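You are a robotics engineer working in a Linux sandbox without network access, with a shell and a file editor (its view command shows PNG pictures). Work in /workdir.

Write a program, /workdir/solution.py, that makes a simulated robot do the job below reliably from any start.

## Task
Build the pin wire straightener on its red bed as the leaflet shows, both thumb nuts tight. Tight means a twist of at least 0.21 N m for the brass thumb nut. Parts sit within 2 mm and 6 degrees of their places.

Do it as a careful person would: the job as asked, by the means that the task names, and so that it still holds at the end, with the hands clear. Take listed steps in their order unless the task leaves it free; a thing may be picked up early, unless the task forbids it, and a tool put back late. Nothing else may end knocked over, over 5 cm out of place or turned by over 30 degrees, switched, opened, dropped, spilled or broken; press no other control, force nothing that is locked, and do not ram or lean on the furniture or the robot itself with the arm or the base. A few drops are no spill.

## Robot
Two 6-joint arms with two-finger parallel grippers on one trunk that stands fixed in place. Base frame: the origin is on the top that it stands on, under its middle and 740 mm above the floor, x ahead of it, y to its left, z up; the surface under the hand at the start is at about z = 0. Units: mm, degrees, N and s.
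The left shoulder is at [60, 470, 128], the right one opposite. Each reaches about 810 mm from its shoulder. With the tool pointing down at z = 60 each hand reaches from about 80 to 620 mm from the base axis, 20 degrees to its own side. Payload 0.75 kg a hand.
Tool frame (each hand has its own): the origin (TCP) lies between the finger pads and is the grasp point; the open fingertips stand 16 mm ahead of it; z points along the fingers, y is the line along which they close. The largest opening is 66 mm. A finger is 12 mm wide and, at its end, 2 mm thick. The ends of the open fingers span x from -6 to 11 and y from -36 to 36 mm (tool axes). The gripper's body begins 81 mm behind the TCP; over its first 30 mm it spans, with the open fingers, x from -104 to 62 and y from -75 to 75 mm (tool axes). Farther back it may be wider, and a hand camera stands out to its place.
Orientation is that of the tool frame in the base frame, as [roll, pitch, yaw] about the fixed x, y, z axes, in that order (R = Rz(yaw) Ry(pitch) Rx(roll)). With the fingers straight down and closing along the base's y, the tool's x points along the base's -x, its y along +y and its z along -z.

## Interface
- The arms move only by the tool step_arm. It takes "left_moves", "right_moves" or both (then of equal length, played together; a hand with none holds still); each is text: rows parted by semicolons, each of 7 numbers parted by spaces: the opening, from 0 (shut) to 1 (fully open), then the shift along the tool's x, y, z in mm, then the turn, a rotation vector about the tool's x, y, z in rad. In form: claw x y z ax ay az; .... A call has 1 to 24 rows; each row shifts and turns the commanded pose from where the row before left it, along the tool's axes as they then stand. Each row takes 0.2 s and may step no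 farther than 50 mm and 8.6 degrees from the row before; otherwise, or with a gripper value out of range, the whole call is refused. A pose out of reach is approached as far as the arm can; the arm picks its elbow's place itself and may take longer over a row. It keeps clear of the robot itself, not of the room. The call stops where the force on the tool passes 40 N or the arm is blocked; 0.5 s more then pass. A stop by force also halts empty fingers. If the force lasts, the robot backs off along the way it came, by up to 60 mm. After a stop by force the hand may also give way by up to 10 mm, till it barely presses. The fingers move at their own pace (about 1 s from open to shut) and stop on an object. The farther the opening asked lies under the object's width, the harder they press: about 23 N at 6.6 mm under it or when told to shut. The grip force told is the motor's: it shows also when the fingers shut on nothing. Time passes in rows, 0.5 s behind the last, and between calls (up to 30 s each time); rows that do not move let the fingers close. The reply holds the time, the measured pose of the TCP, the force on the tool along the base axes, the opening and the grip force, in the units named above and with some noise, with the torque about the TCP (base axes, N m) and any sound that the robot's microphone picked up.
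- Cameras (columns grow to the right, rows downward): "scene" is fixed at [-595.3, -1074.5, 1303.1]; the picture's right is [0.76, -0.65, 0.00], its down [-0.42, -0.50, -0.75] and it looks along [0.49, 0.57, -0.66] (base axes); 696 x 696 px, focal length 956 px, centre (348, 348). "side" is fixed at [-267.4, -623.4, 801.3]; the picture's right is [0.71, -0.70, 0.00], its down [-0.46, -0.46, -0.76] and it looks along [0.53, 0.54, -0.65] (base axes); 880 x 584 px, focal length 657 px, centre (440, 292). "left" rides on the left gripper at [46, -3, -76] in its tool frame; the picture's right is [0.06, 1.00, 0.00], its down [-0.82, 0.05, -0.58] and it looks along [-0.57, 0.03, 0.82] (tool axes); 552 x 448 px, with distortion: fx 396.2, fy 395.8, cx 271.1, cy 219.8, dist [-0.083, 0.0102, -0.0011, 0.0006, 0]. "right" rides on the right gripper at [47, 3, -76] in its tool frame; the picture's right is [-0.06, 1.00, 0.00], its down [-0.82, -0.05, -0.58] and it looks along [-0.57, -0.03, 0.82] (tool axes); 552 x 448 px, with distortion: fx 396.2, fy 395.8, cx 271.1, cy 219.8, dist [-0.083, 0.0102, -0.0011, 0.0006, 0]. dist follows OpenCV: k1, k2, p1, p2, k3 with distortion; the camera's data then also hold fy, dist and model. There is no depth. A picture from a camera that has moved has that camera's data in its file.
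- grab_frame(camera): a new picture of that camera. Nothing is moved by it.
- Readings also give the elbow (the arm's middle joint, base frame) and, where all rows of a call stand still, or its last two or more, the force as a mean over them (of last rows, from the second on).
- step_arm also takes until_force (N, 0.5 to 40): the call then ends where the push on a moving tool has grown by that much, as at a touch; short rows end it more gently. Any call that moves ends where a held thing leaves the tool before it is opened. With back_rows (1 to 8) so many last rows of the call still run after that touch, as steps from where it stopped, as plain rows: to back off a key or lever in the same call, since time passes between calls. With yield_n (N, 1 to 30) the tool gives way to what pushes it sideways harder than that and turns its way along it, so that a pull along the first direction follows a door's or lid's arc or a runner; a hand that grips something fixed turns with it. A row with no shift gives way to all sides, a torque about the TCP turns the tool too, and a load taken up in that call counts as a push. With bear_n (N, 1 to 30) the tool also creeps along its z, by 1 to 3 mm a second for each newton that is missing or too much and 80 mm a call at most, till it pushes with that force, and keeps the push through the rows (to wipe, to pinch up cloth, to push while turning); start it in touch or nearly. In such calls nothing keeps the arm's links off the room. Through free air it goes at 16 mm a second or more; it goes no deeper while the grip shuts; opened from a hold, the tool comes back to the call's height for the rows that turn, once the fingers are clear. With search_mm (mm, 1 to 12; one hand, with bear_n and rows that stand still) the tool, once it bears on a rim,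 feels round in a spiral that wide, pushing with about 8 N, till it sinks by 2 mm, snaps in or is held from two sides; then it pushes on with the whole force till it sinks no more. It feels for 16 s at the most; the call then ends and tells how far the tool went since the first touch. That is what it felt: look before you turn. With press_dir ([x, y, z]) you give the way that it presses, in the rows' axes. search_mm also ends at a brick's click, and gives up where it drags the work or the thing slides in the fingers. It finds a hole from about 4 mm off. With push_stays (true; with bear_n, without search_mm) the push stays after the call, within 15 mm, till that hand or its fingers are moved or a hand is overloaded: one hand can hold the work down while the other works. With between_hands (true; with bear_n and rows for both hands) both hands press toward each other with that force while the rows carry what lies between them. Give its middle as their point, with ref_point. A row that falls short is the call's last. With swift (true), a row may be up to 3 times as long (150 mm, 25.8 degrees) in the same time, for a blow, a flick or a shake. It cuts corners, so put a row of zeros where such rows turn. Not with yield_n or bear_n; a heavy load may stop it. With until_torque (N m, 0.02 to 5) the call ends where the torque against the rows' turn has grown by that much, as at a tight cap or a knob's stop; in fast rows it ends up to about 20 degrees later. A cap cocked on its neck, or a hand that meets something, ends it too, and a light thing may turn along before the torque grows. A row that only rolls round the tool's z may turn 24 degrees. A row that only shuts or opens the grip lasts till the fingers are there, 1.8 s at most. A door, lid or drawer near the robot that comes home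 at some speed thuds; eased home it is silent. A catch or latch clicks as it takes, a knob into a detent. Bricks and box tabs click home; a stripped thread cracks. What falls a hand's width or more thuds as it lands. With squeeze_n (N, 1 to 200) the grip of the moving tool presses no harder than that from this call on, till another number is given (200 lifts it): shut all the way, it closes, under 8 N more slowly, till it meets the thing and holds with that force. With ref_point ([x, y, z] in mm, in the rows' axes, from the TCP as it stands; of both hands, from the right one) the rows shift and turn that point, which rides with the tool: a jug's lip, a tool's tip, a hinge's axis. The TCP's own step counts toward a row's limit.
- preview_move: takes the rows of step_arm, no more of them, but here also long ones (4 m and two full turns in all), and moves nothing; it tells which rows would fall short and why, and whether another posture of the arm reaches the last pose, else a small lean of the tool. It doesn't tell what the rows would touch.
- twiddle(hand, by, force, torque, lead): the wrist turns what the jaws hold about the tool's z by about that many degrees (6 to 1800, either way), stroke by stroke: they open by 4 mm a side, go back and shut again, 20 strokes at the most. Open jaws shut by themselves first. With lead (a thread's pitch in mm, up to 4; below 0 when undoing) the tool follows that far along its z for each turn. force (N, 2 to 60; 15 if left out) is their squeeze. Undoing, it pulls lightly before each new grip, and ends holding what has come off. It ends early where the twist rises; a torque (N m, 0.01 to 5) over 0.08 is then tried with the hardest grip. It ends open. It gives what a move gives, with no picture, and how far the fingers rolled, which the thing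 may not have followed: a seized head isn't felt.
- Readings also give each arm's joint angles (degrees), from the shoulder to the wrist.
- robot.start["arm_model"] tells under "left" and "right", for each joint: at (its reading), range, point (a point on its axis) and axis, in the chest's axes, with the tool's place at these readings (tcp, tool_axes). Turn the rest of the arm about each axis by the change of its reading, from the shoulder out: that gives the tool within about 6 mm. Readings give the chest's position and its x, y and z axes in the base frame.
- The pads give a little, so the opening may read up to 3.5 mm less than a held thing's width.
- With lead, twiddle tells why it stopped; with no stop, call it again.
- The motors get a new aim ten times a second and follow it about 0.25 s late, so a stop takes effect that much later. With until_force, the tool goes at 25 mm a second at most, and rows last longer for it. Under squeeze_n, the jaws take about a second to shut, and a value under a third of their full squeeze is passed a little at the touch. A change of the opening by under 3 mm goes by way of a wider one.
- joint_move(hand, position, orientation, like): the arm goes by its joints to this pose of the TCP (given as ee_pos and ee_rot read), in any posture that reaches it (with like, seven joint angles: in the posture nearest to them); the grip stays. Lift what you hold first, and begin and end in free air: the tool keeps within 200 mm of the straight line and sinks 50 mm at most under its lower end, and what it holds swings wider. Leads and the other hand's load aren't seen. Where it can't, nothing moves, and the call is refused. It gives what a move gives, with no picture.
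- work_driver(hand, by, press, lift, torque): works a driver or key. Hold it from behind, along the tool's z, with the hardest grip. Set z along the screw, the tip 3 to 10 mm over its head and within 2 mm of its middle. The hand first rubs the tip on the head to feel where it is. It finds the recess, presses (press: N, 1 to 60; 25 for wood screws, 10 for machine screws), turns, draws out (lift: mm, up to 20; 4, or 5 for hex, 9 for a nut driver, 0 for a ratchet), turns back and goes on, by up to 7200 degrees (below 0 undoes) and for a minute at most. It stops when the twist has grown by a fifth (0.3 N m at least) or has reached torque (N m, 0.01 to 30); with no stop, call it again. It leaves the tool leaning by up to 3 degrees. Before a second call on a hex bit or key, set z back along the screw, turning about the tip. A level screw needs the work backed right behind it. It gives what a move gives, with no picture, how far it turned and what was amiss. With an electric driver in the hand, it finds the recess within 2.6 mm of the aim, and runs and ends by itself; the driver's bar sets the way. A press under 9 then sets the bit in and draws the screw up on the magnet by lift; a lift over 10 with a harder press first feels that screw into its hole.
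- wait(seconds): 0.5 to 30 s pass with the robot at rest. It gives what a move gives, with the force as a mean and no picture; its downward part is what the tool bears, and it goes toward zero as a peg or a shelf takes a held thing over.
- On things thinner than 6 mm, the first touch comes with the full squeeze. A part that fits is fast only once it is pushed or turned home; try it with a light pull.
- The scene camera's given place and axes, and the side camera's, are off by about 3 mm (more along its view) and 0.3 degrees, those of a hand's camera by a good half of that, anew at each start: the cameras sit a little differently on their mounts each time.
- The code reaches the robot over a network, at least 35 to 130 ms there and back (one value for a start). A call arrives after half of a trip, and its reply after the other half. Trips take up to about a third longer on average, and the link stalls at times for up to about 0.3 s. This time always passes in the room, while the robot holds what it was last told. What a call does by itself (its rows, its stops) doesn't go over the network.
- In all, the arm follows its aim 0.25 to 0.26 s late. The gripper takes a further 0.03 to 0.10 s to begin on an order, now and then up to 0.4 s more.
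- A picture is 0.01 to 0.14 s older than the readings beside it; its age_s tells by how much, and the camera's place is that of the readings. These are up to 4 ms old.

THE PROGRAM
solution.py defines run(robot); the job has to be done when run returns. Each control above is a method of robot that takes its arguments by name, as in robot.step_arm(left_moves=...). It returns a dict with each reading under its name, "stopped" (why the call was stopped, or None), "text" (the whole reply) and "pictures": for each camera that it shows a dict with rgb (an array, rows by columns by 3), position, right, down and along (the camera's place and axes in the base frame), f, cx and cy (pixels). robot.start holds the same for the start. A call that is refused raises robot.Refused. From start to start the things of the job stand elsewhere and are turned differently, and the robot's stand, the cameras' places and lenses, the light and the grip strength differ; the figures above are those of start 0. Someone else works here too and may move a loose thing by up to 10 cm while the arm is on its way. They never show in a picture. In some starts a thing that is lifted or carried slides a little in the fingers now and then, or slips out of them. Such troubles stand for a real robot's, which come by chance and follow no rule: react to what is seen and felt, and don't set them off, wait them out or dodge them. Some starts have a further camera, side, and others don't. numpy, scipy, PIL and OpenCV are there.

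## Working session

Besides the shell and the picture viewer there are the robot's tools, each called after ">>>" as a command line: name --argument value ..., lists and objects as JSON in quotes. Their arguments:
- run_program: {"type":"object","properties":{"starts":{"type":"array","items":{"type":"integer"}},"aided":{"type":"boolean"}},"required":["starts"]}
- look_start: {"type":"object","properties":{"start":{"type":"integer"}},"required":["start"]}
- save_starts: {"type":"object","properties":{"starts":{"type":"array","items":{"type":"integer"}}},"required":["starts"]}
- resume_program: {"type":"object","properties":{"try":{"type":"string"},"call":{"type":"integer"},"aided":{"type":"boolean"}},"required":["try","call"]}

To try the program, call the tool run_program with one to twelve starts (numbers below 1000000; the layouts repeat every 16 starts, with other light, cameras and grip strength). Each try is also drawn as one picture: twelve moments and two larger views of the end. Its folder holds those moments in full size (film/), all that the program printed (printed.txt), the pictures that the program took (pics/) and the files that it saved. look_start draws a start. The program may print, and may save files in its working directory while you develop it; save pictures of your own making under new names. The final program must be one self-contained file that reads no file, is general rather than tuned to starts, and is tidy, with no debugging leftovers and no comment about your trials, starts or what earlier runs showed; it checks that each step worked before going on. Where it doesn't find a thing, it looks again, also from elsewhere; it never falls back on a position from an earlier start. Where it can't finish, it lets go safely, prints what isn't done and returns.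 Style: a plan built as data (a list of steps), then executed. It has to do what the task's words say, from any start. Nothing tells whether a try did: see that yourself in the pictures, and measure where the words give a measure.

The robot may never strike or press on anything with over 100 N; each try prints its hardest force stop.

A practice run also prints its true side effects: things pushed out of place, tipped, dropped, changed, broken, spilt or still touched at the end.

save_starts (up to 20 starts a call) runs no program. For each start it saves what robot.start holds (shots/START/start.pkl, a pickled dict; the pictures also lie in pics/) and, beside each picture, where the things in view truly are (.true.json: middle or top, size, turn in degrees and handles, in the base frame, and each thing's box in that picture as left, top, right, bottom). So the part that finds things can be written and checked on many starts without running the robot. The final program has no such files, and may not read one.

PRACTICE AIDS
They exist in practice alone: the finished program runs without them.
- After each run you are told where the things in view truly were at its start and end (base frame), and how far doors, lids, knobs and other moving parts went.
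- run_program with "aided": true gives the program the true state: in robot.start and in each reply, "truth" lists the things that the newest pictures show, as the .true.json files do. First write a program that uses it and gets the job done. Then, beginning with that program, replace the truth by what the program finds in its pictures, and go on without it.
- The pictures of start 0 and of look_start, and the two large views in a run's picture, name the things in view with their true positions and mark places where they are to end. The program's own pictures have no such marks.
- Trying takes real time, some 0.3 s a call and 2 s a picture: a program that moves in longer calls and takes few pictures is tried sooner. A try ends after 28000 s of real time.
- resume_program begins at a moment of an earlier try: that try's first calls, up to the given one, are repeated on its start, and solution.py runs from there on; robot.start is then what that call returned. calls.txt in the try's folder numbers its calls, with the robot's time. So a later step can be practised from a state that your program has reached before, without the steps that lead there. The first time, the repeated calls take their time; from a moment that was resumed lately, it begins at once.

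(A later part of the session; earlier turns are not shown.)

```bash
cd /workdir && cat src/10_core.py src/15_view.py src/20_arm.py
```

```text
"""Build the pin wire straightener on its red bed.

The arms' readings are some millimetres and degrees off, so each arm is first calibrated
with its hand camera against the five holes of the bare bed.  Every part is then looked at
just before it is taken, measured again in the fingers, steered over its place by feedback
on the readings, and looked at once more when it has been let go.

Units are mm and degrees.  Poses are 4 x 4 matrices in the base frame.
"""
import itertools
from dataclasses import dataclass

import cv2
import numpy as np
from scipy.optimize import least_squares
from scipy.spatial.transform import Rotation

# ---------------------------------------------------------------------------------------
# The kit.  Places are given in the bed's frame, whose origin is on the table under its middle.
# ---------------------------------------------------------------------------------------

HOLES = np.array([(17.5, -56), (-17.5, -28), (17.5, 0), (-17.5, 28), (17.5, 56)])
STUDS = np.array([(0.0, -98), (0.0, 98)])
HOLE_RADIUS, HOLE_FLOOR, BED_TOP, POST_TOP, STUD_TOP = 5.1, 6.0, 20.0, 49.0, 68.0
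PLATE_HOLES, PLATE_BORES = np.vstack([HOLES, STUDS]), [5.6] * 5 + [4.6] * 2
RACK_SLOTS = np.array([(0.0, y) for y in (-84, -42, 0, 42, 84)])
RACK_FLOOR, RACK_TOP, STAND_TOP = 8.0, 26.0, 18.0
LEAFLET_WIDTH, LEAFLET_HEIGHT, LEAFLET_SETBACK, LEAFLET_DEPTH = 420.0, 273.0, 130.0, 195.0
# The share of the table that belongs to this kit: beyond it are walls and another kit.
WORK_DEPTH, WORK_LEFT, WORK_RIGHT = 400.0, 610.0, -520.0


@dataclass(frozen=True)
class Kind:
    """A kind of part.  A part's frame has its origin in the middle of its top face."""
    name: str
    count: int
    width: float
    length: float
    height: float
    grip: float  # how far under the top face the fingertips hold it
    face: float = 0.0  # radius of the top face of a round part
    bore: float = 0.0
    brass: bool = False


AXLE = Kind("axle", 5, 10, 10, 52, grip=22, face=3.7)
SPACER = Kind("spacer", 5, 19, 19, 9, grip=8, face=9.4, bore=5.5, brass=True)
ROLLER = Kind("roller", 5, 36, 36, 18, grip=17, face=17.8, bore=5.5)
PLATE = Kind("bridge plate", 1, 54, 228, 6, grip=6.5)
NUT = Kind("thumb nut", 2, 28, 28, 17, grip=11, face=13.3, bore=4.2, brass=True)
RINGS = (SPACER, ROLLER, NUT)


@dataclass(eq=False)
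class Part:
    kind: Kind
    pose: np.ndarray
    quality: float = 1.0
    built: bool = False

    @property
    def place(self):
        return self.pose[:3, 3]


class Trouble(Exception):
    """An attempt went wrong; the step may be tried again."""


# ---------------------------------------------------------------------------------------
# Geometry
# ---------------------------------------------------------------------------------------

UP = np.array([0.0, 0.0, 1.0])


def turn(axis, degrees):
    """Pose(s) turned about one coordinate axis."""
    angle = np.radians(degrees)
    i = "xyz".index(axis)
    j, k = (i + 1) % 3, (i + 2) % 3
    pose = np.zeros(np.shape(angle) + (4, 4))
    pose[..., i, i] = pose[..., 3, 3] = 1
    pose[..., j, j] = pose[..., k, k] = np.cos(angle)
    pose[..., k, j], pose[..., j, k] = np.sin(angle), -np.sin(angle)
    return pose


def shift(offset):
    """Pose(s) shifted by an offset."""
    offset = np.asarray(offset, float)
    pose = np.tile(np.eye(4), offset.shape[:-1] + (1, 1))
    pose[..., :3, 3] = offset
    return pose


def nudge(offset, degrees):
    """A pose from an offset and a rotation vector."""
    pose = shift(offset)
    pose[:3, :3] = Rotation.from_rotvec(np.radians(degrees)).as_matrix()
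    return pose


def flat_pose(x, y, yaw):
    return shift([x, y, 0]) @ turn("z", yaw)


def inverse(pose):
    return np.linalg.inv(pose)


def apply(pose, points):
    """Points carried by one pose, or by each of several."""
    points = np.asarray(points, float)
    origin = pose[..., :3, 3] if points.ndim == 1 else pose[..., None, :3, 3]
    return points @ np.swapaxes(pose[..., :3, :3], -1, -2) + origin


def at_height(xy, z):
    xy = np.asarray(xy, float)[..., :2]
    return np.concatenate([xy, np.full(xy.shape[:-1] + (1,), float(z))], axis=-1)


def norm(vectors):
    return np.linalg.norm(vectors, axis=-1)


def angle_of(pose):
    """How far a pose is turned, in degrees."""
    cosine = (np.trace(pose[..., :3, :3], axis1=-2, axis2=-1) - 1) / 2
    return np.degrees(np.arccos(np.clip(cosine, -1, 1)))


def yaw_of(pose):
    return np.degrees(np.arctan2(pose[1, 0], pose[0, 0]))


def tool_pose(place, yaw, lean=0.0, point=(0, 0, 0)):
    """The tool pointing down, leaning towards the heading `yaw`, with its `point` at `place`."""
    attitude = turn("z", yaw) @ turn("y", 180 - np.asarray(lean, float))
    return shift(place) @ attitude @ shift(-np.asarray(point, float))


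# ---------------------------------------------------------------------------------------
# Pictures
# ---------------------------------------------------------------------------------------

FINGER_TIP = 16.5


def camera_pose(picture):
    pose = shift(picture["position"])
    axes = np.column_stack([picture["right"], picture["down"], picture["along"]])
    pose[:3, :3] = Rotation.from_matrix(axes).as_matrix()
    return pose


def finger_points(opening, back, end=(-2.5, 9.5)):
    """Points on both fingers' outlines, at these distances behind their tips (tool frame)."""
    back = np.asarray(back, float)
    flare = np.minimum(back, 62)
    low, high, thick = np.minimum(end[0], -2.5 - 0.18 * flare), np.maximum(end[1], 9.5 + 0.3 * flare), 2.5 + 0.33 * flare
    points = [np.column_stack([low + across * (high - low), opening / 2 + deep * thick, FINGER_TIP - back])
              for across in np.linspace(0, 1, 4) for deep in (0, 1)]
    return np.array([np.vstack(points) * [1, sign, 1] for sign in (1, -1)])


class View:
    """A picture with its camera.  A hand camera's pose follows its arm's calibration."""

    def __init__(self, picture, arm=None, q=None, opening=None):
        self.picture, self.arm, self.q, self.opening = picture, arm, q, opening
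        self.image = cv2.GaussianBlur(picture["rgb"], (0, 0), 0.6)
        self.focal = np.array([picture["f"], picture.get("fy", picture["f"])])
        self.centre = np.array([picture["cx"], picture["cy"]])
        self.distortion = np.array(picture.get("dist", np.zeros(5)), float)
        self.clear = np.full(self.image.shape[:2], 255, np.uint8)
        self.update()

    def update(self):
        if self.arm is None:
            self.pose = camera_pose(self.picture)
            return
        self.tool = self.arm.pose_at(self.q)
        self.pose = self.tool @ self.arm.camera_in_tool()
        self.clear[:] = 255
        for finger in finger_points(self.opening, [0, 25, 50, 62]):
            local = apply(inverse(self.arm.camera_in_tool()), finger)
            outline = cv2.convexHull(self.pixels(local).astype(np.int32))
            cv2.fillConvexPoly(self.clear, outline, 0)
            cv2.polylines(self.clear, [outline], True, 0, 7)

    def pixels(self, local):
        """Pixels of points in the camera's frame."""
        xy = local[..., :2] / np.maximum(local[..., 2:], 1.0)
        x, y = np.moveaxis(xy, -1, 0)
        k1, k2, p1, p2, _ = self.distortion
        r2 = np.minimum(x * x + y * y, 2.0)
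        skew = np.stack([2 * p1 * x * y + p2 * (r2 + 2 * x * x), p1 * (r2 + 2 * y * y) + 2 * p2 * x * y], axis=-1)
        return (xy * (1 + k1 * r2 + k2 * r2 * r2)[..., None] + np.clip(skew, -0.01, 0.01)) * self.focal + self.centre

    def project(self, points):
        return self.pixels((points - self.pose[:3, 3]) @ self.pose[:3, :3])

    def on_level(self, pixels, z):
        """Where the rays of pixels meet the height z."""
        flat = (np.reshape(pixels, (-1, 1, 2)) - self.centre) / self.focal
        flat = cv2.undistortPoints(flat, np.eye(3), self.distortion).reshape(-1, 2)
        rays = at_height(flat, 1) @ self.pose[:3, :3].T
        return self.pose[:3, 3] + rays * ((z - self.pose[2, 3]) / np.minimum(rays[:, 2:], -1e-3))

    def sample(self, pixels, image=None):
        """Colours at pixels, and whether each is in the picture and clear of the fingers."""
        image = self.image.astype(np.float32) if image is None else image
        shape = np.shape(pixels)[:-1]
        grid = np.clip(np.reshape(pixels, (shape[0], -1, 2)), -9, 9999).astype(np.float32)
        colours = cv2.remap(image, grid, None, cv2.INTER_LINEAR)
        seen = cv2.remap(self.clear, grid, None, cv2.INTER_LINEAR) == 255
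        return colours.reshape(shape + image.shape[2:]), seen.reshape(shape)

    def shows(self, poses, points):
        """How well this camera would show each point from each of some poses, from 0 to 1."""
        local = apply(inverse(poses), points)
        _, seen = self.sample(self.pixels(local), self.clear)
        return seen * (local[..., 2] > 50) * np.clip((520 - norm(local)) / 170, 0, 1)

    def colours(self, points):
        return self.sample(self.project(points))


def is_red(colours):
    red, green, blue = np.moveaxis(colours.astype(np.float32), -1, 0)
    return (red > 1.75 * green) & (red > 1.75 * blue) & (red > 35)


def circle(radius, z=0.0, count=48):
    """An outline: points on a level circle, and a second point just beyond each."""
    angles = np.linspace(0, 2 * np.pi, count, endpoint=False) + np.array([[0], [0.01]])
    return np.stack([radius * np.cos(angles), radius * np.sin(angles), np.full_like(angles, z)], axis=-1)


def find_edges(view, outline, reach):
    """The strongest edge within `reach` pixels across each point of an outline."""
    pixels, beyond = view.project(outline)
    normals = (beyond - pixels)[:, ::-1] * [1, -1]
    normals /= norm(normals)[:, None] + 1e-12
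    offsets = np.arange(-reach - 1, reach + 1.01, 0.5)
    colours, seen = view.sample(pixels[:, None] + offsets[:, None] * normals[:, None])
    slope = norm(colours[:, 2:] - colours[:, :-2])
    peak, rows = slope[:, 1:-1].argmax(axis=1) + 1, np.arange(len(pixels))
    before, top, after = (slope[rows, peak + i] for i in (-1, 0, 1))
    offset = offsets[peak + 1] + 0.25 * (before - after) / np.minimum(before - 2 * top + after, -1e-6)
    seen = seen.all(axis=1)
    return pixels + offset[:, None] * normals, normals, seen & (top > 3) & (top >= np.maximum(before, after)), seen


def fit_outline(views, outline_at, guess, spread, reaches=(5, 3, 2)):
    """Fit the parameters of an outline to the edges in some views.

    Gives the parameters and the share of the visible outline that lies on an edge.
    """
    guess = best = np.array(guess, float)
    for reach in reaches:
        edges = [find_edges(view, outline_at(best), reach) for view in views]

        def misses(values):
            points = outline_at(values)[0]
            return np.concatenate([((view.project(points) - pixels) * normals).sum(axis=1)[found]
                                   for view, (pixels, normals, found, _) in zip(views, edges)])

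        for _ in range(3):
            miss = misses(best)
            slopes = np.column_stack([(misses(best + step) - miss) / 1e-3 for step in np.diag(spread) * 1e-3])
            weights = 1 / (1 + (miss / (0.25 * reach)) ** 2) ** 2
            hessian = (slopes.T * weights) @ slopes + np.eye(len(best))
            best = best - spread * np.linalg.solve(hessian, slopes.T @ (weights * miss) + (best - guess) / spread)
    visible = sum(seen.sum() for *_, seen in edges)
    scale = views[0].focal[0] / norm(outline_at(best)[0].mean(axis=0) - views[0].pose[:3, 3])
    return best, (np.abs(misses(best)) < max(0.9, 0.45 * scale)).sum() / max(visible, 0.4 * len(edges[0][3]))


# ---------------------------------------------------------------------------------------
# An arm
# ---------------------------------------------------------------------------------------

FULL_OPENING = 66.0
JOINT_LOW = np.array([-170, -88, 14, -85, 12, -168])
JOINT_HIGH = np.array([170, 78, 162, 85, 122, 168])
# How far each joint rests from its aim after turning forward, and after turning back.
LAG_FORWARD = np.array([-0.15, -0.25, -0.55, -0.2, -0.25, -0.2])
LAG_BACK = np.array([0.15, 1.45, 0.6, 0.2, 0.25, 0.2])
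STIFFNESS = 2.0  # N per mm that the aim lies under what the tool touches
# What calibration may find: joint offsets, camera shift and turn, base shift and tilt.
ERROR_SPREAD = np.array([1.0] * 3 + [3.0] * 3 + [1.5] * 3 + [0.15] * 3 + [5.0] * 3 + [0.4] * 2)


class Arm:
    """Kinematics, calibration and motion of one arm.

    Joint angles are those of the ideal linkage that gives the read pose.  The methods take and
    give true poses: the read ones corrected by the calibration in `errors`.
    """

    def __init__(self, robot, hand):
        self.robot, self.hand = robot, hand
        self.side = 1 if hand == "left" else -1
        model = robot.start["arm_model"][hand]
        points = np.array(model["point"])
        self.shoulder = points[1] + robot.start["chest position"]
        self.links = norm(np.diff([points[1], points[3], points[5], model["tcp"]], axis=0))
        self.errors = np.zeros(len(ERROR_SPREAD))
        self.opening = FULL_OPENING
        self.held = None
        self.biases = [np.zeros(3)]
        self.lag = (LAG_FORWARD + LAG_BACK) / 2
        self.reply = robot.start
        picture = robot.start["pictures"][hand]
        self.mount = inverse(self._read_pose()) @ camera_pose(picture)
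        self.mount[:3, 3] = 46.45, -2.8 * self.side, -76.1
        self.biases = [(camera_pose(picture) @ inverse(self.mount) - self._read_pose())[:3, 3]]
        self.q = self._solve(self._read_pose())

    # Kinematics

    def frames(self, q):
        """The ideal linkage's elbow, wrist and tool poses."""
        a, b, c, d, e, f = np.moveaxis(q, -1, 0)
        upper, fore, hand = (shift(UP * length) for length in self.links)
        elbow = shift(self.shoulder) @ turn("z", a) @ turn("y", b) @ upper
        wrist = elbow @ turn("y", c) @ fore
        return elbow, wrist, wrist @ turn("z", d) @ turn("y", e) @ turn("z", f) @ hand

    def _solve(self, pose):
        """The ideal linkage's joint angles, elbow up; NaN well beyond its reach."""
        upper, fore, hand = self.links
        x, y, z = np.moveaxis(apply(pose, -UP * hand) - self.shoulder, -1, 0)
        cosine = (x * x + y * y + z * z - upper ** 2 - fore ** 2) / (2 * upper * fore)
        c = np.where(cosine < 1.02, np.arccos(np.clip(cosine, -1, 1)), np.nan)
        b = np.arctan2(np.hypot(x, y), z) - np.arctan2(fore * np.sin(c), upper + fore * np.cos(c))
        a, b, c = np.degrees([np.arctan2(y, x), b, c])
        w = turn("y", -b - c) @ turn("z", -a) @ pose
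        wrist = np.degrees([np.arctan2(w[..., 1, 2], w[..., 0, 2]),
                            np.arctan2(np.hypot(w[..., 0, 2], w[..., 1, 2]), w[..., 2, 2]),
                            np.arctan2(w[..., 2, 1], -w[..., 2, 0])])
        return np.stack([a, b, c, *wrist], axis=-1)

    def _base(self, errors):
        return nudge(self.shoulder + errors[12:15], [*errors[15:], 0]) @ shift(-self.shoulder)

    def pose_at(self, q, errors=None):
        errors = self.errors if errors is None else errors
        return self._base(errors) @ self.frames(q + errors[:6])[2]

    def camera_in_tool(self, errors=None):
        errors = self.errors if errors is None else errors
        return shift(errors[6:9]) @ self.mount @ nudge([0, 0, 0], errors[9:12])

    def joints_for(self, pose):
        return self._solve(inverse(self._base(self.errors)) @ pose) - self.errors[:6]

    def reaches(self, pose, spare=0.0):
        q = self.joints_for(pose)
        return np.all((q > JOINT_LOW + spare) & (q < JOINT_HIGH - spare), axis=-1)

    def heading_to(self, place):
        offset = np.asarray(place)[:2] - self.shoulder[:2]
        return np.degrees(np.arctan2(offset[1], offset[0]))

    # Readings

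    def _read_pose(self):
        pose = shift(self.reply[self.hand + "_ee_pos"] + np.mean(self.biases, axis=0))
        pose[:3, :3] = Rotation.from_euler("xyz", self.reply[self.hand + "_ee_rot"], degrees=True).as_matrix()
        return pose

    @property
    def pose(self):
        return self.pose_at(self.q)

    @property
    def width(self):
        return self.reply[self.hand + "_grip_width"]

    @property
    def push(self):
        """The upward force on the tool, which the joints' friction hardly blurs."""
        return self.reply[self.hand + "_contact_force"][2]

    @property
    def twist(self):
        """The torque that holds the tool back from turning clockwise, in N m."""
        return self.reply[self.hand + "_ft_torque"][2]

    def _take_reply(self, reply, aims):
        """Note the readings, and where in its play each joint now rests."""
        self.reply = reply
        before, self.q = self.q, self._solve(self._read_pose())
        steps = np.diff(np.vstack([before - self.lag, aims]), axis=0)
        expected, travel = self.lag, 0
        for step in steps:
            last, expected = expected, np.clip(expected - step, LAG_FORWARD, LAG_BACK)
            travel = travel + np.abs(step + expected - last)
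        moved, asked = self.q - before, steps.sum(axis=0)
        lag = np.clip(self.q - aims[-1], LAG_FORWARD, LAG_BACK)
        lag = np.where((moved > 0.2) & (asked > 0), LAG_FORWARD, lag)
        lag = np.where((moved < -0.2) & (asked < 0), LAG_BACK, lag)
        self.lag = np.where((travel > 2) & (not reply["stopped"]), expected, lag)
        TRACE(self, before, aims[-1])

    def look(self):
        """A picture taken at rest."""
        self.rest()
        picture = self.robot.grab_frame(camera=self.hand)["pictures"][self.hand]
        return View(picture, self, self._solve(camera_pose(picture) @ inverse(self.mount)), self.width)

    def learn_bias(self, view):
        """The position reading has a constant bias that the camera's data do not have."""
        self.biases.append(self.frames(view.q)[2][:3, 3] - self.reply[self.hand + "_ee_pos"])

    # Motion

    def _rows(self, aims):
        poses = self.frames(np.vstack([self.q - self.lag, aims]))[2]
        steps = inverse(poses[:-1]) @ poses[1:]
        turns = Rotation.from_matrix(steps[:, :3, :3]).as_rotvec()
        rows = np.column_stack([np.full(len(steps), self.opening / FULL_OPENING), steps[:, :3, 3], turns])
        return {self.hand + "_moves": ";".join(" ".join(f"{v:.5f}" for v in row) for row in rows)}

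    def send(self, aims, **options):
        """Lead the aim through a list of joint angles."""
        aims = np.array(aims)
        if not np.isfinite(aims).all():
            raise Trouble("a pose is out of reach")
        for chunk in np.array_split(aims, -(-len(aims) // 24)):
            self._take_reply(self.robot.step_arm(**self._rows(chunk), **options), chunk)
            if self.reply["stopped"]:
                break
        return self.reply

    def rest(self, rows=1, **options):
        return self.send([self.q - self.lag] * rows, **options)

    def set_opening(self, opening, rows=1, **options):
        self.opening = float(np.clip(opening, 0, FULL_OPENING))
        return self.rest(rows, **options)

    def _aim_for(self, goal, heading):
        """The aim that brings the joints to `goal` when they arrive turning the way of `heading`."""
        edge = np.where(heading > 0, LAG_FORWARD, LAG_BACK)
        return goal - self.lag - (edge - self.lag) * np.clip(np.abs(heading) / 0.12, 0, 1)

    def follow(self, path, pace=40.0, **options):
        """Move along a dense path of joint angles that starts at the present ones, easing in and out."""
        poses = self.frames(path)[2]
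        steps = inverse(poses[:-1]) @ poses[1:]
        effort = np.append(0, np.cumsum(np.maximum(norm(steps[:, :3, 3]) / pace, angle_of(steps) / 6.5) + 1e-9))
        count = int(np.ceil(effort[-1])) + (2 if effort[-1] > 0.5 else 0)
        speed = np.minimum(1, np.minimum(np.arange(1, count + 1), np.arange(count, 0, -1)) / 3)
        along = np.cumsum(speed) / speed.sum() * effort[-1]
        goals = np.column_stack([np.interp(along, effort, joint) for joint in path.T])
        lead = self._aim_for(path[-1], path[-1] - path[int(0.7 * (len(path) - 1))]) - path[-1]
        blend = np.minimum(1, np.arange(1, count + 1) / min(count, 3))[:, None]
        return self.send(goals - self.lag * (1 - blend) + lead * blend, **options)

    def line_to(self, pose):
        """Joint angles along the straight line to a pose."""
        start, share = self.pose, np.linspace(0, 1, 12)[:, None]
        poses = shift(start[:3, 3] + share * (pose[:3, 3] - start[:3, 3]))
        spin = Rotation.from_matrix(pose[:3, :3] @ start[:3, :3].T).as_rotvec()
        poses[:, :3, :3] = Rotation.from_rotvec(share * spin).as_matrix() @ start[:3, :3]
        path = self.joints_for(poses)
        if not np.isfinite(path).all():
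            raise Trouble("a pose is out of reach")
        return path

    def move(self, pose, pace=20.0, **options):
        return self.follow(self.line_to(pose), pace, **options)

    def steer(self, pose):
        """One small step towards a pose that takes up most of the play of each joint that has to reverse."""
        goal = self.joints_for(pose)
        self.send([0.6 * self._aim_for(goal, goal - self.q) + 0.4 * (goal - self.lag)])

    def ease(self):
        """Raise the aim by as much as makes the tool press on what is under it."""
        if self.push > 4:
            self.send([self.joints_for(shift(UP * self.push / STIFFNESS) @ self.pose) - self.lag])

    def retreat(self, pose):
        """Move to a pose, and make sure that the tool has risen that far."""
        for _ in range(3):
            self.move(pose, 10)
            if self.pose[2, 3] > pose[2, 3] - 10:
                break

    def lift(self, rise):
        self.retreat(shift(UP * rise) @ self.pose)

    def roll(self, degrees, pace, **options):
        """Turn the last joint alone; clockwise from above is positive."""
        shares = np.linspace(0, 1, 1 + int(np.ceil(abs(degrees) / pace + 1e-6)))[1:, None]
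        return self.send(self.q - self.lag + shares * [0, 0, 0, 0, 0, degrees], **options)
```

```bash
cd /workdir && cat src/35_find.py src/37_calib.py
```

```text
# ---------------------------------------------------------------------------------------
# Finding the parts
# ---------------------------------------------------------------------------------------

class TopView:
    """The level z around a place as seen from straight above, searched for circles."""

    def __init__(self, view, z, middle=None, reach=330, step=1.25):
        self.step = step
        middle = view.on_level(view.centre - [0, 50], z)[0] if middle is None else middle
        span = np.arange(-reach, reach + self.step, self.step)
        self.grid = at_height(np.stack(np.meshgrid(middle[0] + span, middle[1] + span), axis=-1), z)
        index = np.indices(self.grid.shape[:2], np.float32) / 8
        coarse = view.project(self.grid[::8, ::8]).astype(np.float32)
        colours, seen = view.sample(cv2.remap(coarse, index[1], index[0], cv2.INTER_LINEAR, borderValue=(-9, -9)))
        seen &= (self.grid - view.pose[:3, 3]) @ view.pose[:3, 2] > 20
        tones = np.log(cv2.GaussianBlur(colours, (0, 0), 0.7) + 12)
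        self.paleness = tones.min(axis=-1)
        gx, gy = (cv2.Sobel(tones, -1, *order) / 8 for order in ((1, 0), (0, 1)))
        # Each pixel's edge direction as a doubled angle (cosine, sine), faded where the edge is weak.
        field = np.stack([(gx * gx - gy * gy).sum(axis=-1), (2 * gx * gy).sum(axis=-1)])
        self.field = field * cv2.erode(seen.astype(np.uint8), np.ones((5, 5))) / (np.hypot(*field) + 0.03 ** 2)

    def roundness(self, radius):
        """For each pixel, how well the edges around it form a circle of this radius."""
        radius /= self.step
        span = np.arange(-int(radius + 3), int(radius + 3) + 1)
        spokes = span + 1j * span[:, None]
        weights = np.exp(-0.5 * ((np.abs(spokes) - radius) / 0.6) ** 2)
        kernel = weights * np.exp(2j * np.angle(spokes)) / weights.sum()
        return cv2.filter2D(self.field[0], -1, kernel.real) + cv2.filter2D(self.field[1], -1, kernel.imag)

    def pale_disc(self, radius):
        """For each pixel, how much paler most of a disc is than most of what lies around it."""
        def around(distance):
            offsets = np.rint(circle(distance / self.step, count=12)[0, :, :2]).astype(int)
            return np.sort([np.roll(self.paleness, offset, (0, 1)) for offset in offsets], axis=0)

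        return around(radius - 1.3)[2] - around(radius + 2.3)[8]

    def peaks(self, score, threshold, most):
        """Places of the highest local maxima of a score."""
        found = (score > threshold) & (score == cv2.dilate(score, np.ones((7, 7))))
        return self.grid[found][np.argsort(-score[found])[:most]]


def circles(middles, radii, count=32):
    """An outline of several level circles."""
    radii = np.broadcast_to(radii, len(middles))
    return np.concatenate([circle(radius, count=count) + middle for middle, radius in zip(middles, radii)], axis=1)


def polygon(corners, count=24):
    """An outline along a closed polygon."""
    shares = np.linspace(0.04, 0.96, count) + np.array([[0], [1e-3]])
    return np.concatenate([a + shares[..., None] * (b - a) for a, b in zip(corners, np.roll(corners, -1, 0))], axis=1)


def face_outline(kind):
    """The edges of a part's top face, in its own frame."""
    if kind is PLATE:
        return circles(at_height(PLATE_HOLES, 0), PLATE_BORES)
    return circles(np.zeros((2, 3)), [kind.face, kind.bore or kind.face], 56)


def colour_around(view, pose, radius):
    """The median colour on a circle, or None if little of it is in view."""
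    colours, seen = view.colours(apply(pose, circle(radius)[0]))
    return np.median(colours[seen], axis=0) + 1 if seen.sum() > 12 else None


def is_brass(colour):
    return colour is not None and colour[2] < 0.55 * colour[1] and colour[1] > 0.6 * colour[0]


def is_grey(colour):
    return colour is not None and colour[2] > 0.82 * colour[1] and colour[1] > 0.85 * colour[0]


def has_colour_of(ring, view, face):
    colour = colour_around(view, face, (ring.face + ring.bore) / 2)
    return is_brass(colour) if ring.brass else is_grey(colour)


def find_rings(view, rings, middle=None, reach=330):
    """Rings that lie on the table: the kind, the middle of the face and the quality of each."""
    top, found = TopView(view, 13, middle, reach), []
    for ring in rings:
        outline = face_outline(ring)
        for peak in top.peaks(np.minimum(top.roundness(ring.face), top.roundness(ring.bore) + 0.1), 0.55, 10):
            guess = view.on_level(view.project(peak), ring.height)[0]
            reaches = np.array([2, 1.5]) * max(1, 250 / norm(guess - view.pose[:3, 3]))
            place, quality = fit_outline([view], lambda xyz: outline + xyz, guess, [4, 4, 4], reaches)
            if quality > 0.7 and has_colour_of(ring, view, shift(place)):
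                found.append((ring, view.on_level(view.project(place), ring.height)[0], quality))
    return found


def fit_face(view, kind, pose, reach=3.0):
    """The pose of a ring's or the plate's top face near a guess, and the share of its edges that were found.

    A ring is kept on its level: its chamfers make its size too unsure to tell its distance.
    """
    scale = view.focal[0] / norm(pose[:3, 3] - view.pose[:3, 3])
    reaches = np.maximum(np.array([reach, reach / 2, 0.8, 0.6]) * scale, 2)
    if kind is PLATE:
        def moved(v):
            return pose @ nudge(v[:3], v[3:6])

        values, support = fit_outline([view], lambda v: apply(moved(v), circles(at_height(PLATE_HOLES, 0), PLATE_BORES + v[6])),
                                      np.zeros(7), np.array([2, 2, 1, 0.5, 0.1, 1, 0.2]), reaches)
        return moved(values), support
    values, support = fit_outline([view], lambda v: apply(pose, circles(at_height([v[:2]] * 2, 0), v[2:], 56)),
                                  [0, 0, kind.face, kind.bore], np.array([2, 2, 0.05, 0.05]), reaches)
    return pose @ shift([*values[:2], 0]), support


def find_face(view, kind, guess, reach):
    """Like fit_face, for a ring that may be as far as `reach` from the guess."""
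    top = TopView(view, guess[2, 3], guess[:3, 3], reach + kind.face + 5, 0.8)
    peaks = top.peaks(top.roundness(kind.face) + top.roundness(kind.bore), 0.4, 3)
    starts = [guess] + [shift(peak - guess[:3, 3]) @ guess for peak in peaks if 1.5 < norm(peak - guess[:3, 3]) < reach]
    return max((fit_face(view, kind, start) for start in starts), key=lambda fit: fit[1])


def match_pattern(spots, pattern, tolerance):
    """The pose (x, y, yaw) that lays most points of a pattern on spots, and how many it lays there."""
    spots, pattern = spots[:, :2] @ [1, 1j], pattern @ [1, 1j]
    best, most = None, 0
    for i, j in itertools.combinations(range(len(pattern)), 2):
        spins = (spots[None] - spots[:, None]) / (pattern[j] - pattern[i])
        for a, b in np.argwhere(np.abs(np.abs(spins) - 1) * abs(pattern[j] - pattern[i]) < tolerance):
            spin = spins[a, b] / abs(spins[a, b])
            origin = (spots[a] + spots[b] - spin * (pattern[i] + pattern[j])) / 2
            gaps = np.abs(origin + spin * pattern - spots[:, None]).min(axis=0)
            score = np.sum((gaps < tolerance) * (1 - 0.1 * gaps / tolerance))
            if score > most:
                best, most = np.array([origin.real, origin.imag, np.degrees(np.angle(spin))]), score
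    return best, int(np.ceil(most))


def find_axle_tops(view):
    """Places of what looks like the top of an axle in the rack."""
    top = TopView(view, RACK_FLOOR + AXLE.height)
    return [spot for spot in top.peaks(top.roundness(4.5), 0.5, 30)
            if is_grey(colour_around(view, shift(spot), 2)) and not is_grey(colour_around(view, shift(spot), 11))]


def find_axle_top(view, place, reach):
    """The middle of an axle's top face within reach of a place, on its level, or None."""
    top = TopView(view, place[2], place, reach + 10, 0.6)
    peaks = [peak for peak in top.peaks(top.pale_disc(AXLE.face), 0.12, 20)
             if norm(peak - place) < reach and is_grey(colour_around(view, shift(peak), 2))]
    if not peaks:
        return None
    # The rim's highlight is cut off at the face's own shade, so that it doesn't pull the middle aside.
    top = TopView(view, place[2], peaks[0], 10, 0.2)
    spokes = norm(top.grid - peaks[0])
    shade = np.median(top.paleness[spokes < 2])
    kernel = (np.clip((AXLE.face - spokes) / 0.4, -1, 1) * (spokes < AXLE.face * 2 ** 0.5))[20:-20, 20:-20]
    score = cv2.filter2D(np.clip(top.paleness - shade, -0.5, -0.05), -1, kernel - (kernel != 0) * kernel[kernel != 0].mean())
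    return top.grid[spokes < 3][score[spokes < 3].argmax()]


def find_axle_foot(view, foot, hole):
    """The middle of a held axle's foot, on the level of a guess, from its edge against the dark hole; or None."""
    towards = turn("z", np.degrees(np.arctan2(*(view.pose[:3, 3] - foot)[1::-1])))
    places = foot + np.arange(-8, 8, 0.1)[:, None] * towards[:3, 0]
    edges = places[:, None] + apply(towards @ turn("z", np.arange(-30, 31, 10)), [4.9, 0, 1.5])
    shade = np.log(view.colours(edges)[0].sum(axis=-1) + 30).mean(axis=1)
    against_hole = norm(view.on_level(view.project(edges[:, 3]), hole[2]) - hole) < HOLE_RADIUS - 1.2
    contrast = (np.roll(shade, 4) - np.roll(shade, -4)) * against_hole
    best = contrast[5:-5].argmax() + 5
    LOG("  foot", contrast[best], (places[best] - foot) @ towards[:3, 0], against_hole.sum())
    return places[best] if contrast[best] > 0.5 and against_hole[[best - 2, best + 2]].all() else None


def find_plate_holes(view):
    """Places of what looks like a hole of the bridge plate on its stand."""
    top = TopView(view, STAND_TOP + PLATE.height)
    return [spot for spot in top.peaks(top.roundness(5.2), 0.5, 20) if is_grey(colour_around(view, shift(spot), 8))]


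def find_leaflet(views):
    """The pose of the middle of the leaflet's foot edge: the large pale sheet that leans back."""
    slope = np.hypot(LEAFLET_SETBACK, LEAFLET_HEIGHT)
    shades = [np.log(cv2.morphologyEx(view.image.min(axis=2), cv2.MORPH_CLOSE, np.ones((7, 7))) + np.float32(20))
              for view in views]

    def border(margin):
        across, up = LEAFLET_WIDTH / 2 + margin, np.array([-margin, slope + margin]) / slope
        corners = [(u * LEAFLET_SETBACK, a, u * LEAFLET_HEIGHT) for u, a in zip(up[[0, 0, 1, 1]], [-across, across, across, -across])]
        return polygon(np.array(corners), 7)[0]

    best = np.array([450.0, 0, 0])
    for step, counts in ((20, (11, 22, 5)), (7, (4, 4, 4)), (2, (4, 4, 4))):
        axes = [value + step * scale * np.arange(-n, n + 1) for value, scale, n in zip(best, (1, 1, 0.3), counts)]
        poses = np.stack(np.meshgrid(*axes), axis=-1).reshape(-1, 3)
        frames, contrast = shift(at_height(poses, 0)) @ turn("z", poses[:, 2]), 0
        for view, shade in zip(views, shades):
            if view.arm is None or step < 20:
                inside, outside = (view.project(apply(frames, border(m))) for m in (-step - 1, step + 1))
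                (pale, seen), (dark, also_seen) = view.sample(inside, shade), view.sample(outside, shade)
                contrast = contrast + (np.clip(pale - dark, 0, 1) * seen * also_seen).sum(axis=1)
        best = poses[contrast.argmax()]
    return flat_pose(*best)


# ---------------------------------------------------------------------------------------
# Finding the bed, and calibrating the arms on it
# ---------------------------------------------------------------------------------------

def bed_candidates(views):
    """Middles of red patches that could be the bed, the likeliest first."""
    found = []
    for view in views:
        count, labels = cv2.connectedComponents((is_red(view.image) & (view.clear > 0)).astype(np.uint8))
        for label in np.flatnonzero(np.bincount(labels.ravel())[1:] > 300) + 1:
            outline = max(cv2.findContours((labels == label).astype(np.uint8), cv2.RETR_EXTERNAL,
                                           cv2.CHAIN_APPROX_NONE)[0], key=len)
            points = view.on_level(outline, BED_TOP - 4)[:, :2].astype(np.float32)
            middle, sides, _ = cv2.minAreaRect(points)
            misfit = abs(max(sides) - 290) + 2 * abs(min(sides) - 110)
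            if 60 < middle[0] < 600 and abs(middle[1]) < 600:
                found.append((misfit, middle))
    return [np.array(middle) for _, middle in sorted(found)]


def find_holes(view, bed, trusted):
    """The pixels of the bed's five holes in the order of HOLES (NaN where hidden), or None.

    Unless the bed's pose is `trusted`, all five have to be in view.
    """
    top, spots = TopView(view, BED_TOP, bed[:3, 3], 180), []
    for peak in top.peaks(top.roundness(HOLE_RADIUS), 0.5, 15):
        (x, y, radius), support = fit_outline([view], lambda v: circle(v[2], BED_TOP) + [v[0], v[1], 0],
                                              [*peak[:2], HOLE_RADIUS], [3, 3, 1], (3, 2))
        paint, seen = view.colours(circle(8.5)[0] + peak)
        if support > 0.8 and abs(radius - HOLE_RADIUS) < 1.1 and np.mean(is_red(paint) & seen) > 0.8:
            spots.append((x, y, BED_TOP))
    spots = np.reshape(spots, (-1, 3))
    fitted, count = match_pattern(spots, HOLES, 8.0)
    if count < (3 if trusted else 5):
        return None
    gaps = norm(apply(flat_pose(*fitted) if count == 5 else bed, at_height(HOLES, BED_TOP)) - spots[:, None])
    pixels = np.where(gaps.min(axis=0)[:, None] < 8, view.project(spots[gaps.argmin(axis=0)]), np.nan)
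    return pixels if np.isfinite(pixels).sum() >= 6 else None


def calibrate(arms, sightings, bed):
    """Fit the arms' errors and the bed's pose to (view, hole pixels) pairs; gives that pose and the misfit."""
    size = len(ERROR_SPREAD)

    def misses(values):
        holes = apply(flat_pose(*values[:3]), at_height(HOLES, BED_TOP))
        result = []
        for arm, scaled in zip(arms, values[3:].reshape(-1, size)):
            own = [(view, pixels) for view, pixels in sightings if view.arm is arm]
            if own:
                errors = scaled * ERROR_SPREAD
                cameras = arm.pose_at(np.array([view.q for view, _ in own]), errors) @ arm.camera_in_tool(errors)
                seen = own[0][0].pixels(apply(inverse(cameras), holes))
                result.append(np.nan_to_num(seen - [pixels for _, pixels in own]).ravel() / 0.25)
        return np.concatenate(result + [values[3:]])

    values = np.concatenate([bed[:2, 3], [yaw_of(bed)]] + [arm.errors / ERROR_SPREAD for arm in arms])
    values = least_squares(misses, values, max_nfev=8).x
    fit = least_squares(misses, values, loss="soft_l1", f_scale=2, max_nfev=15)
    for arm, scaled in zip(arms, fit.x[3:].reshape(-1, size)):
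        arm.errors = scaled * ERROR_SPREAD
    return flat_pose(*fit.x[:3]), 0.25 * np.median(np.abs(fit.fun[:10 * len(sightings)]))
```

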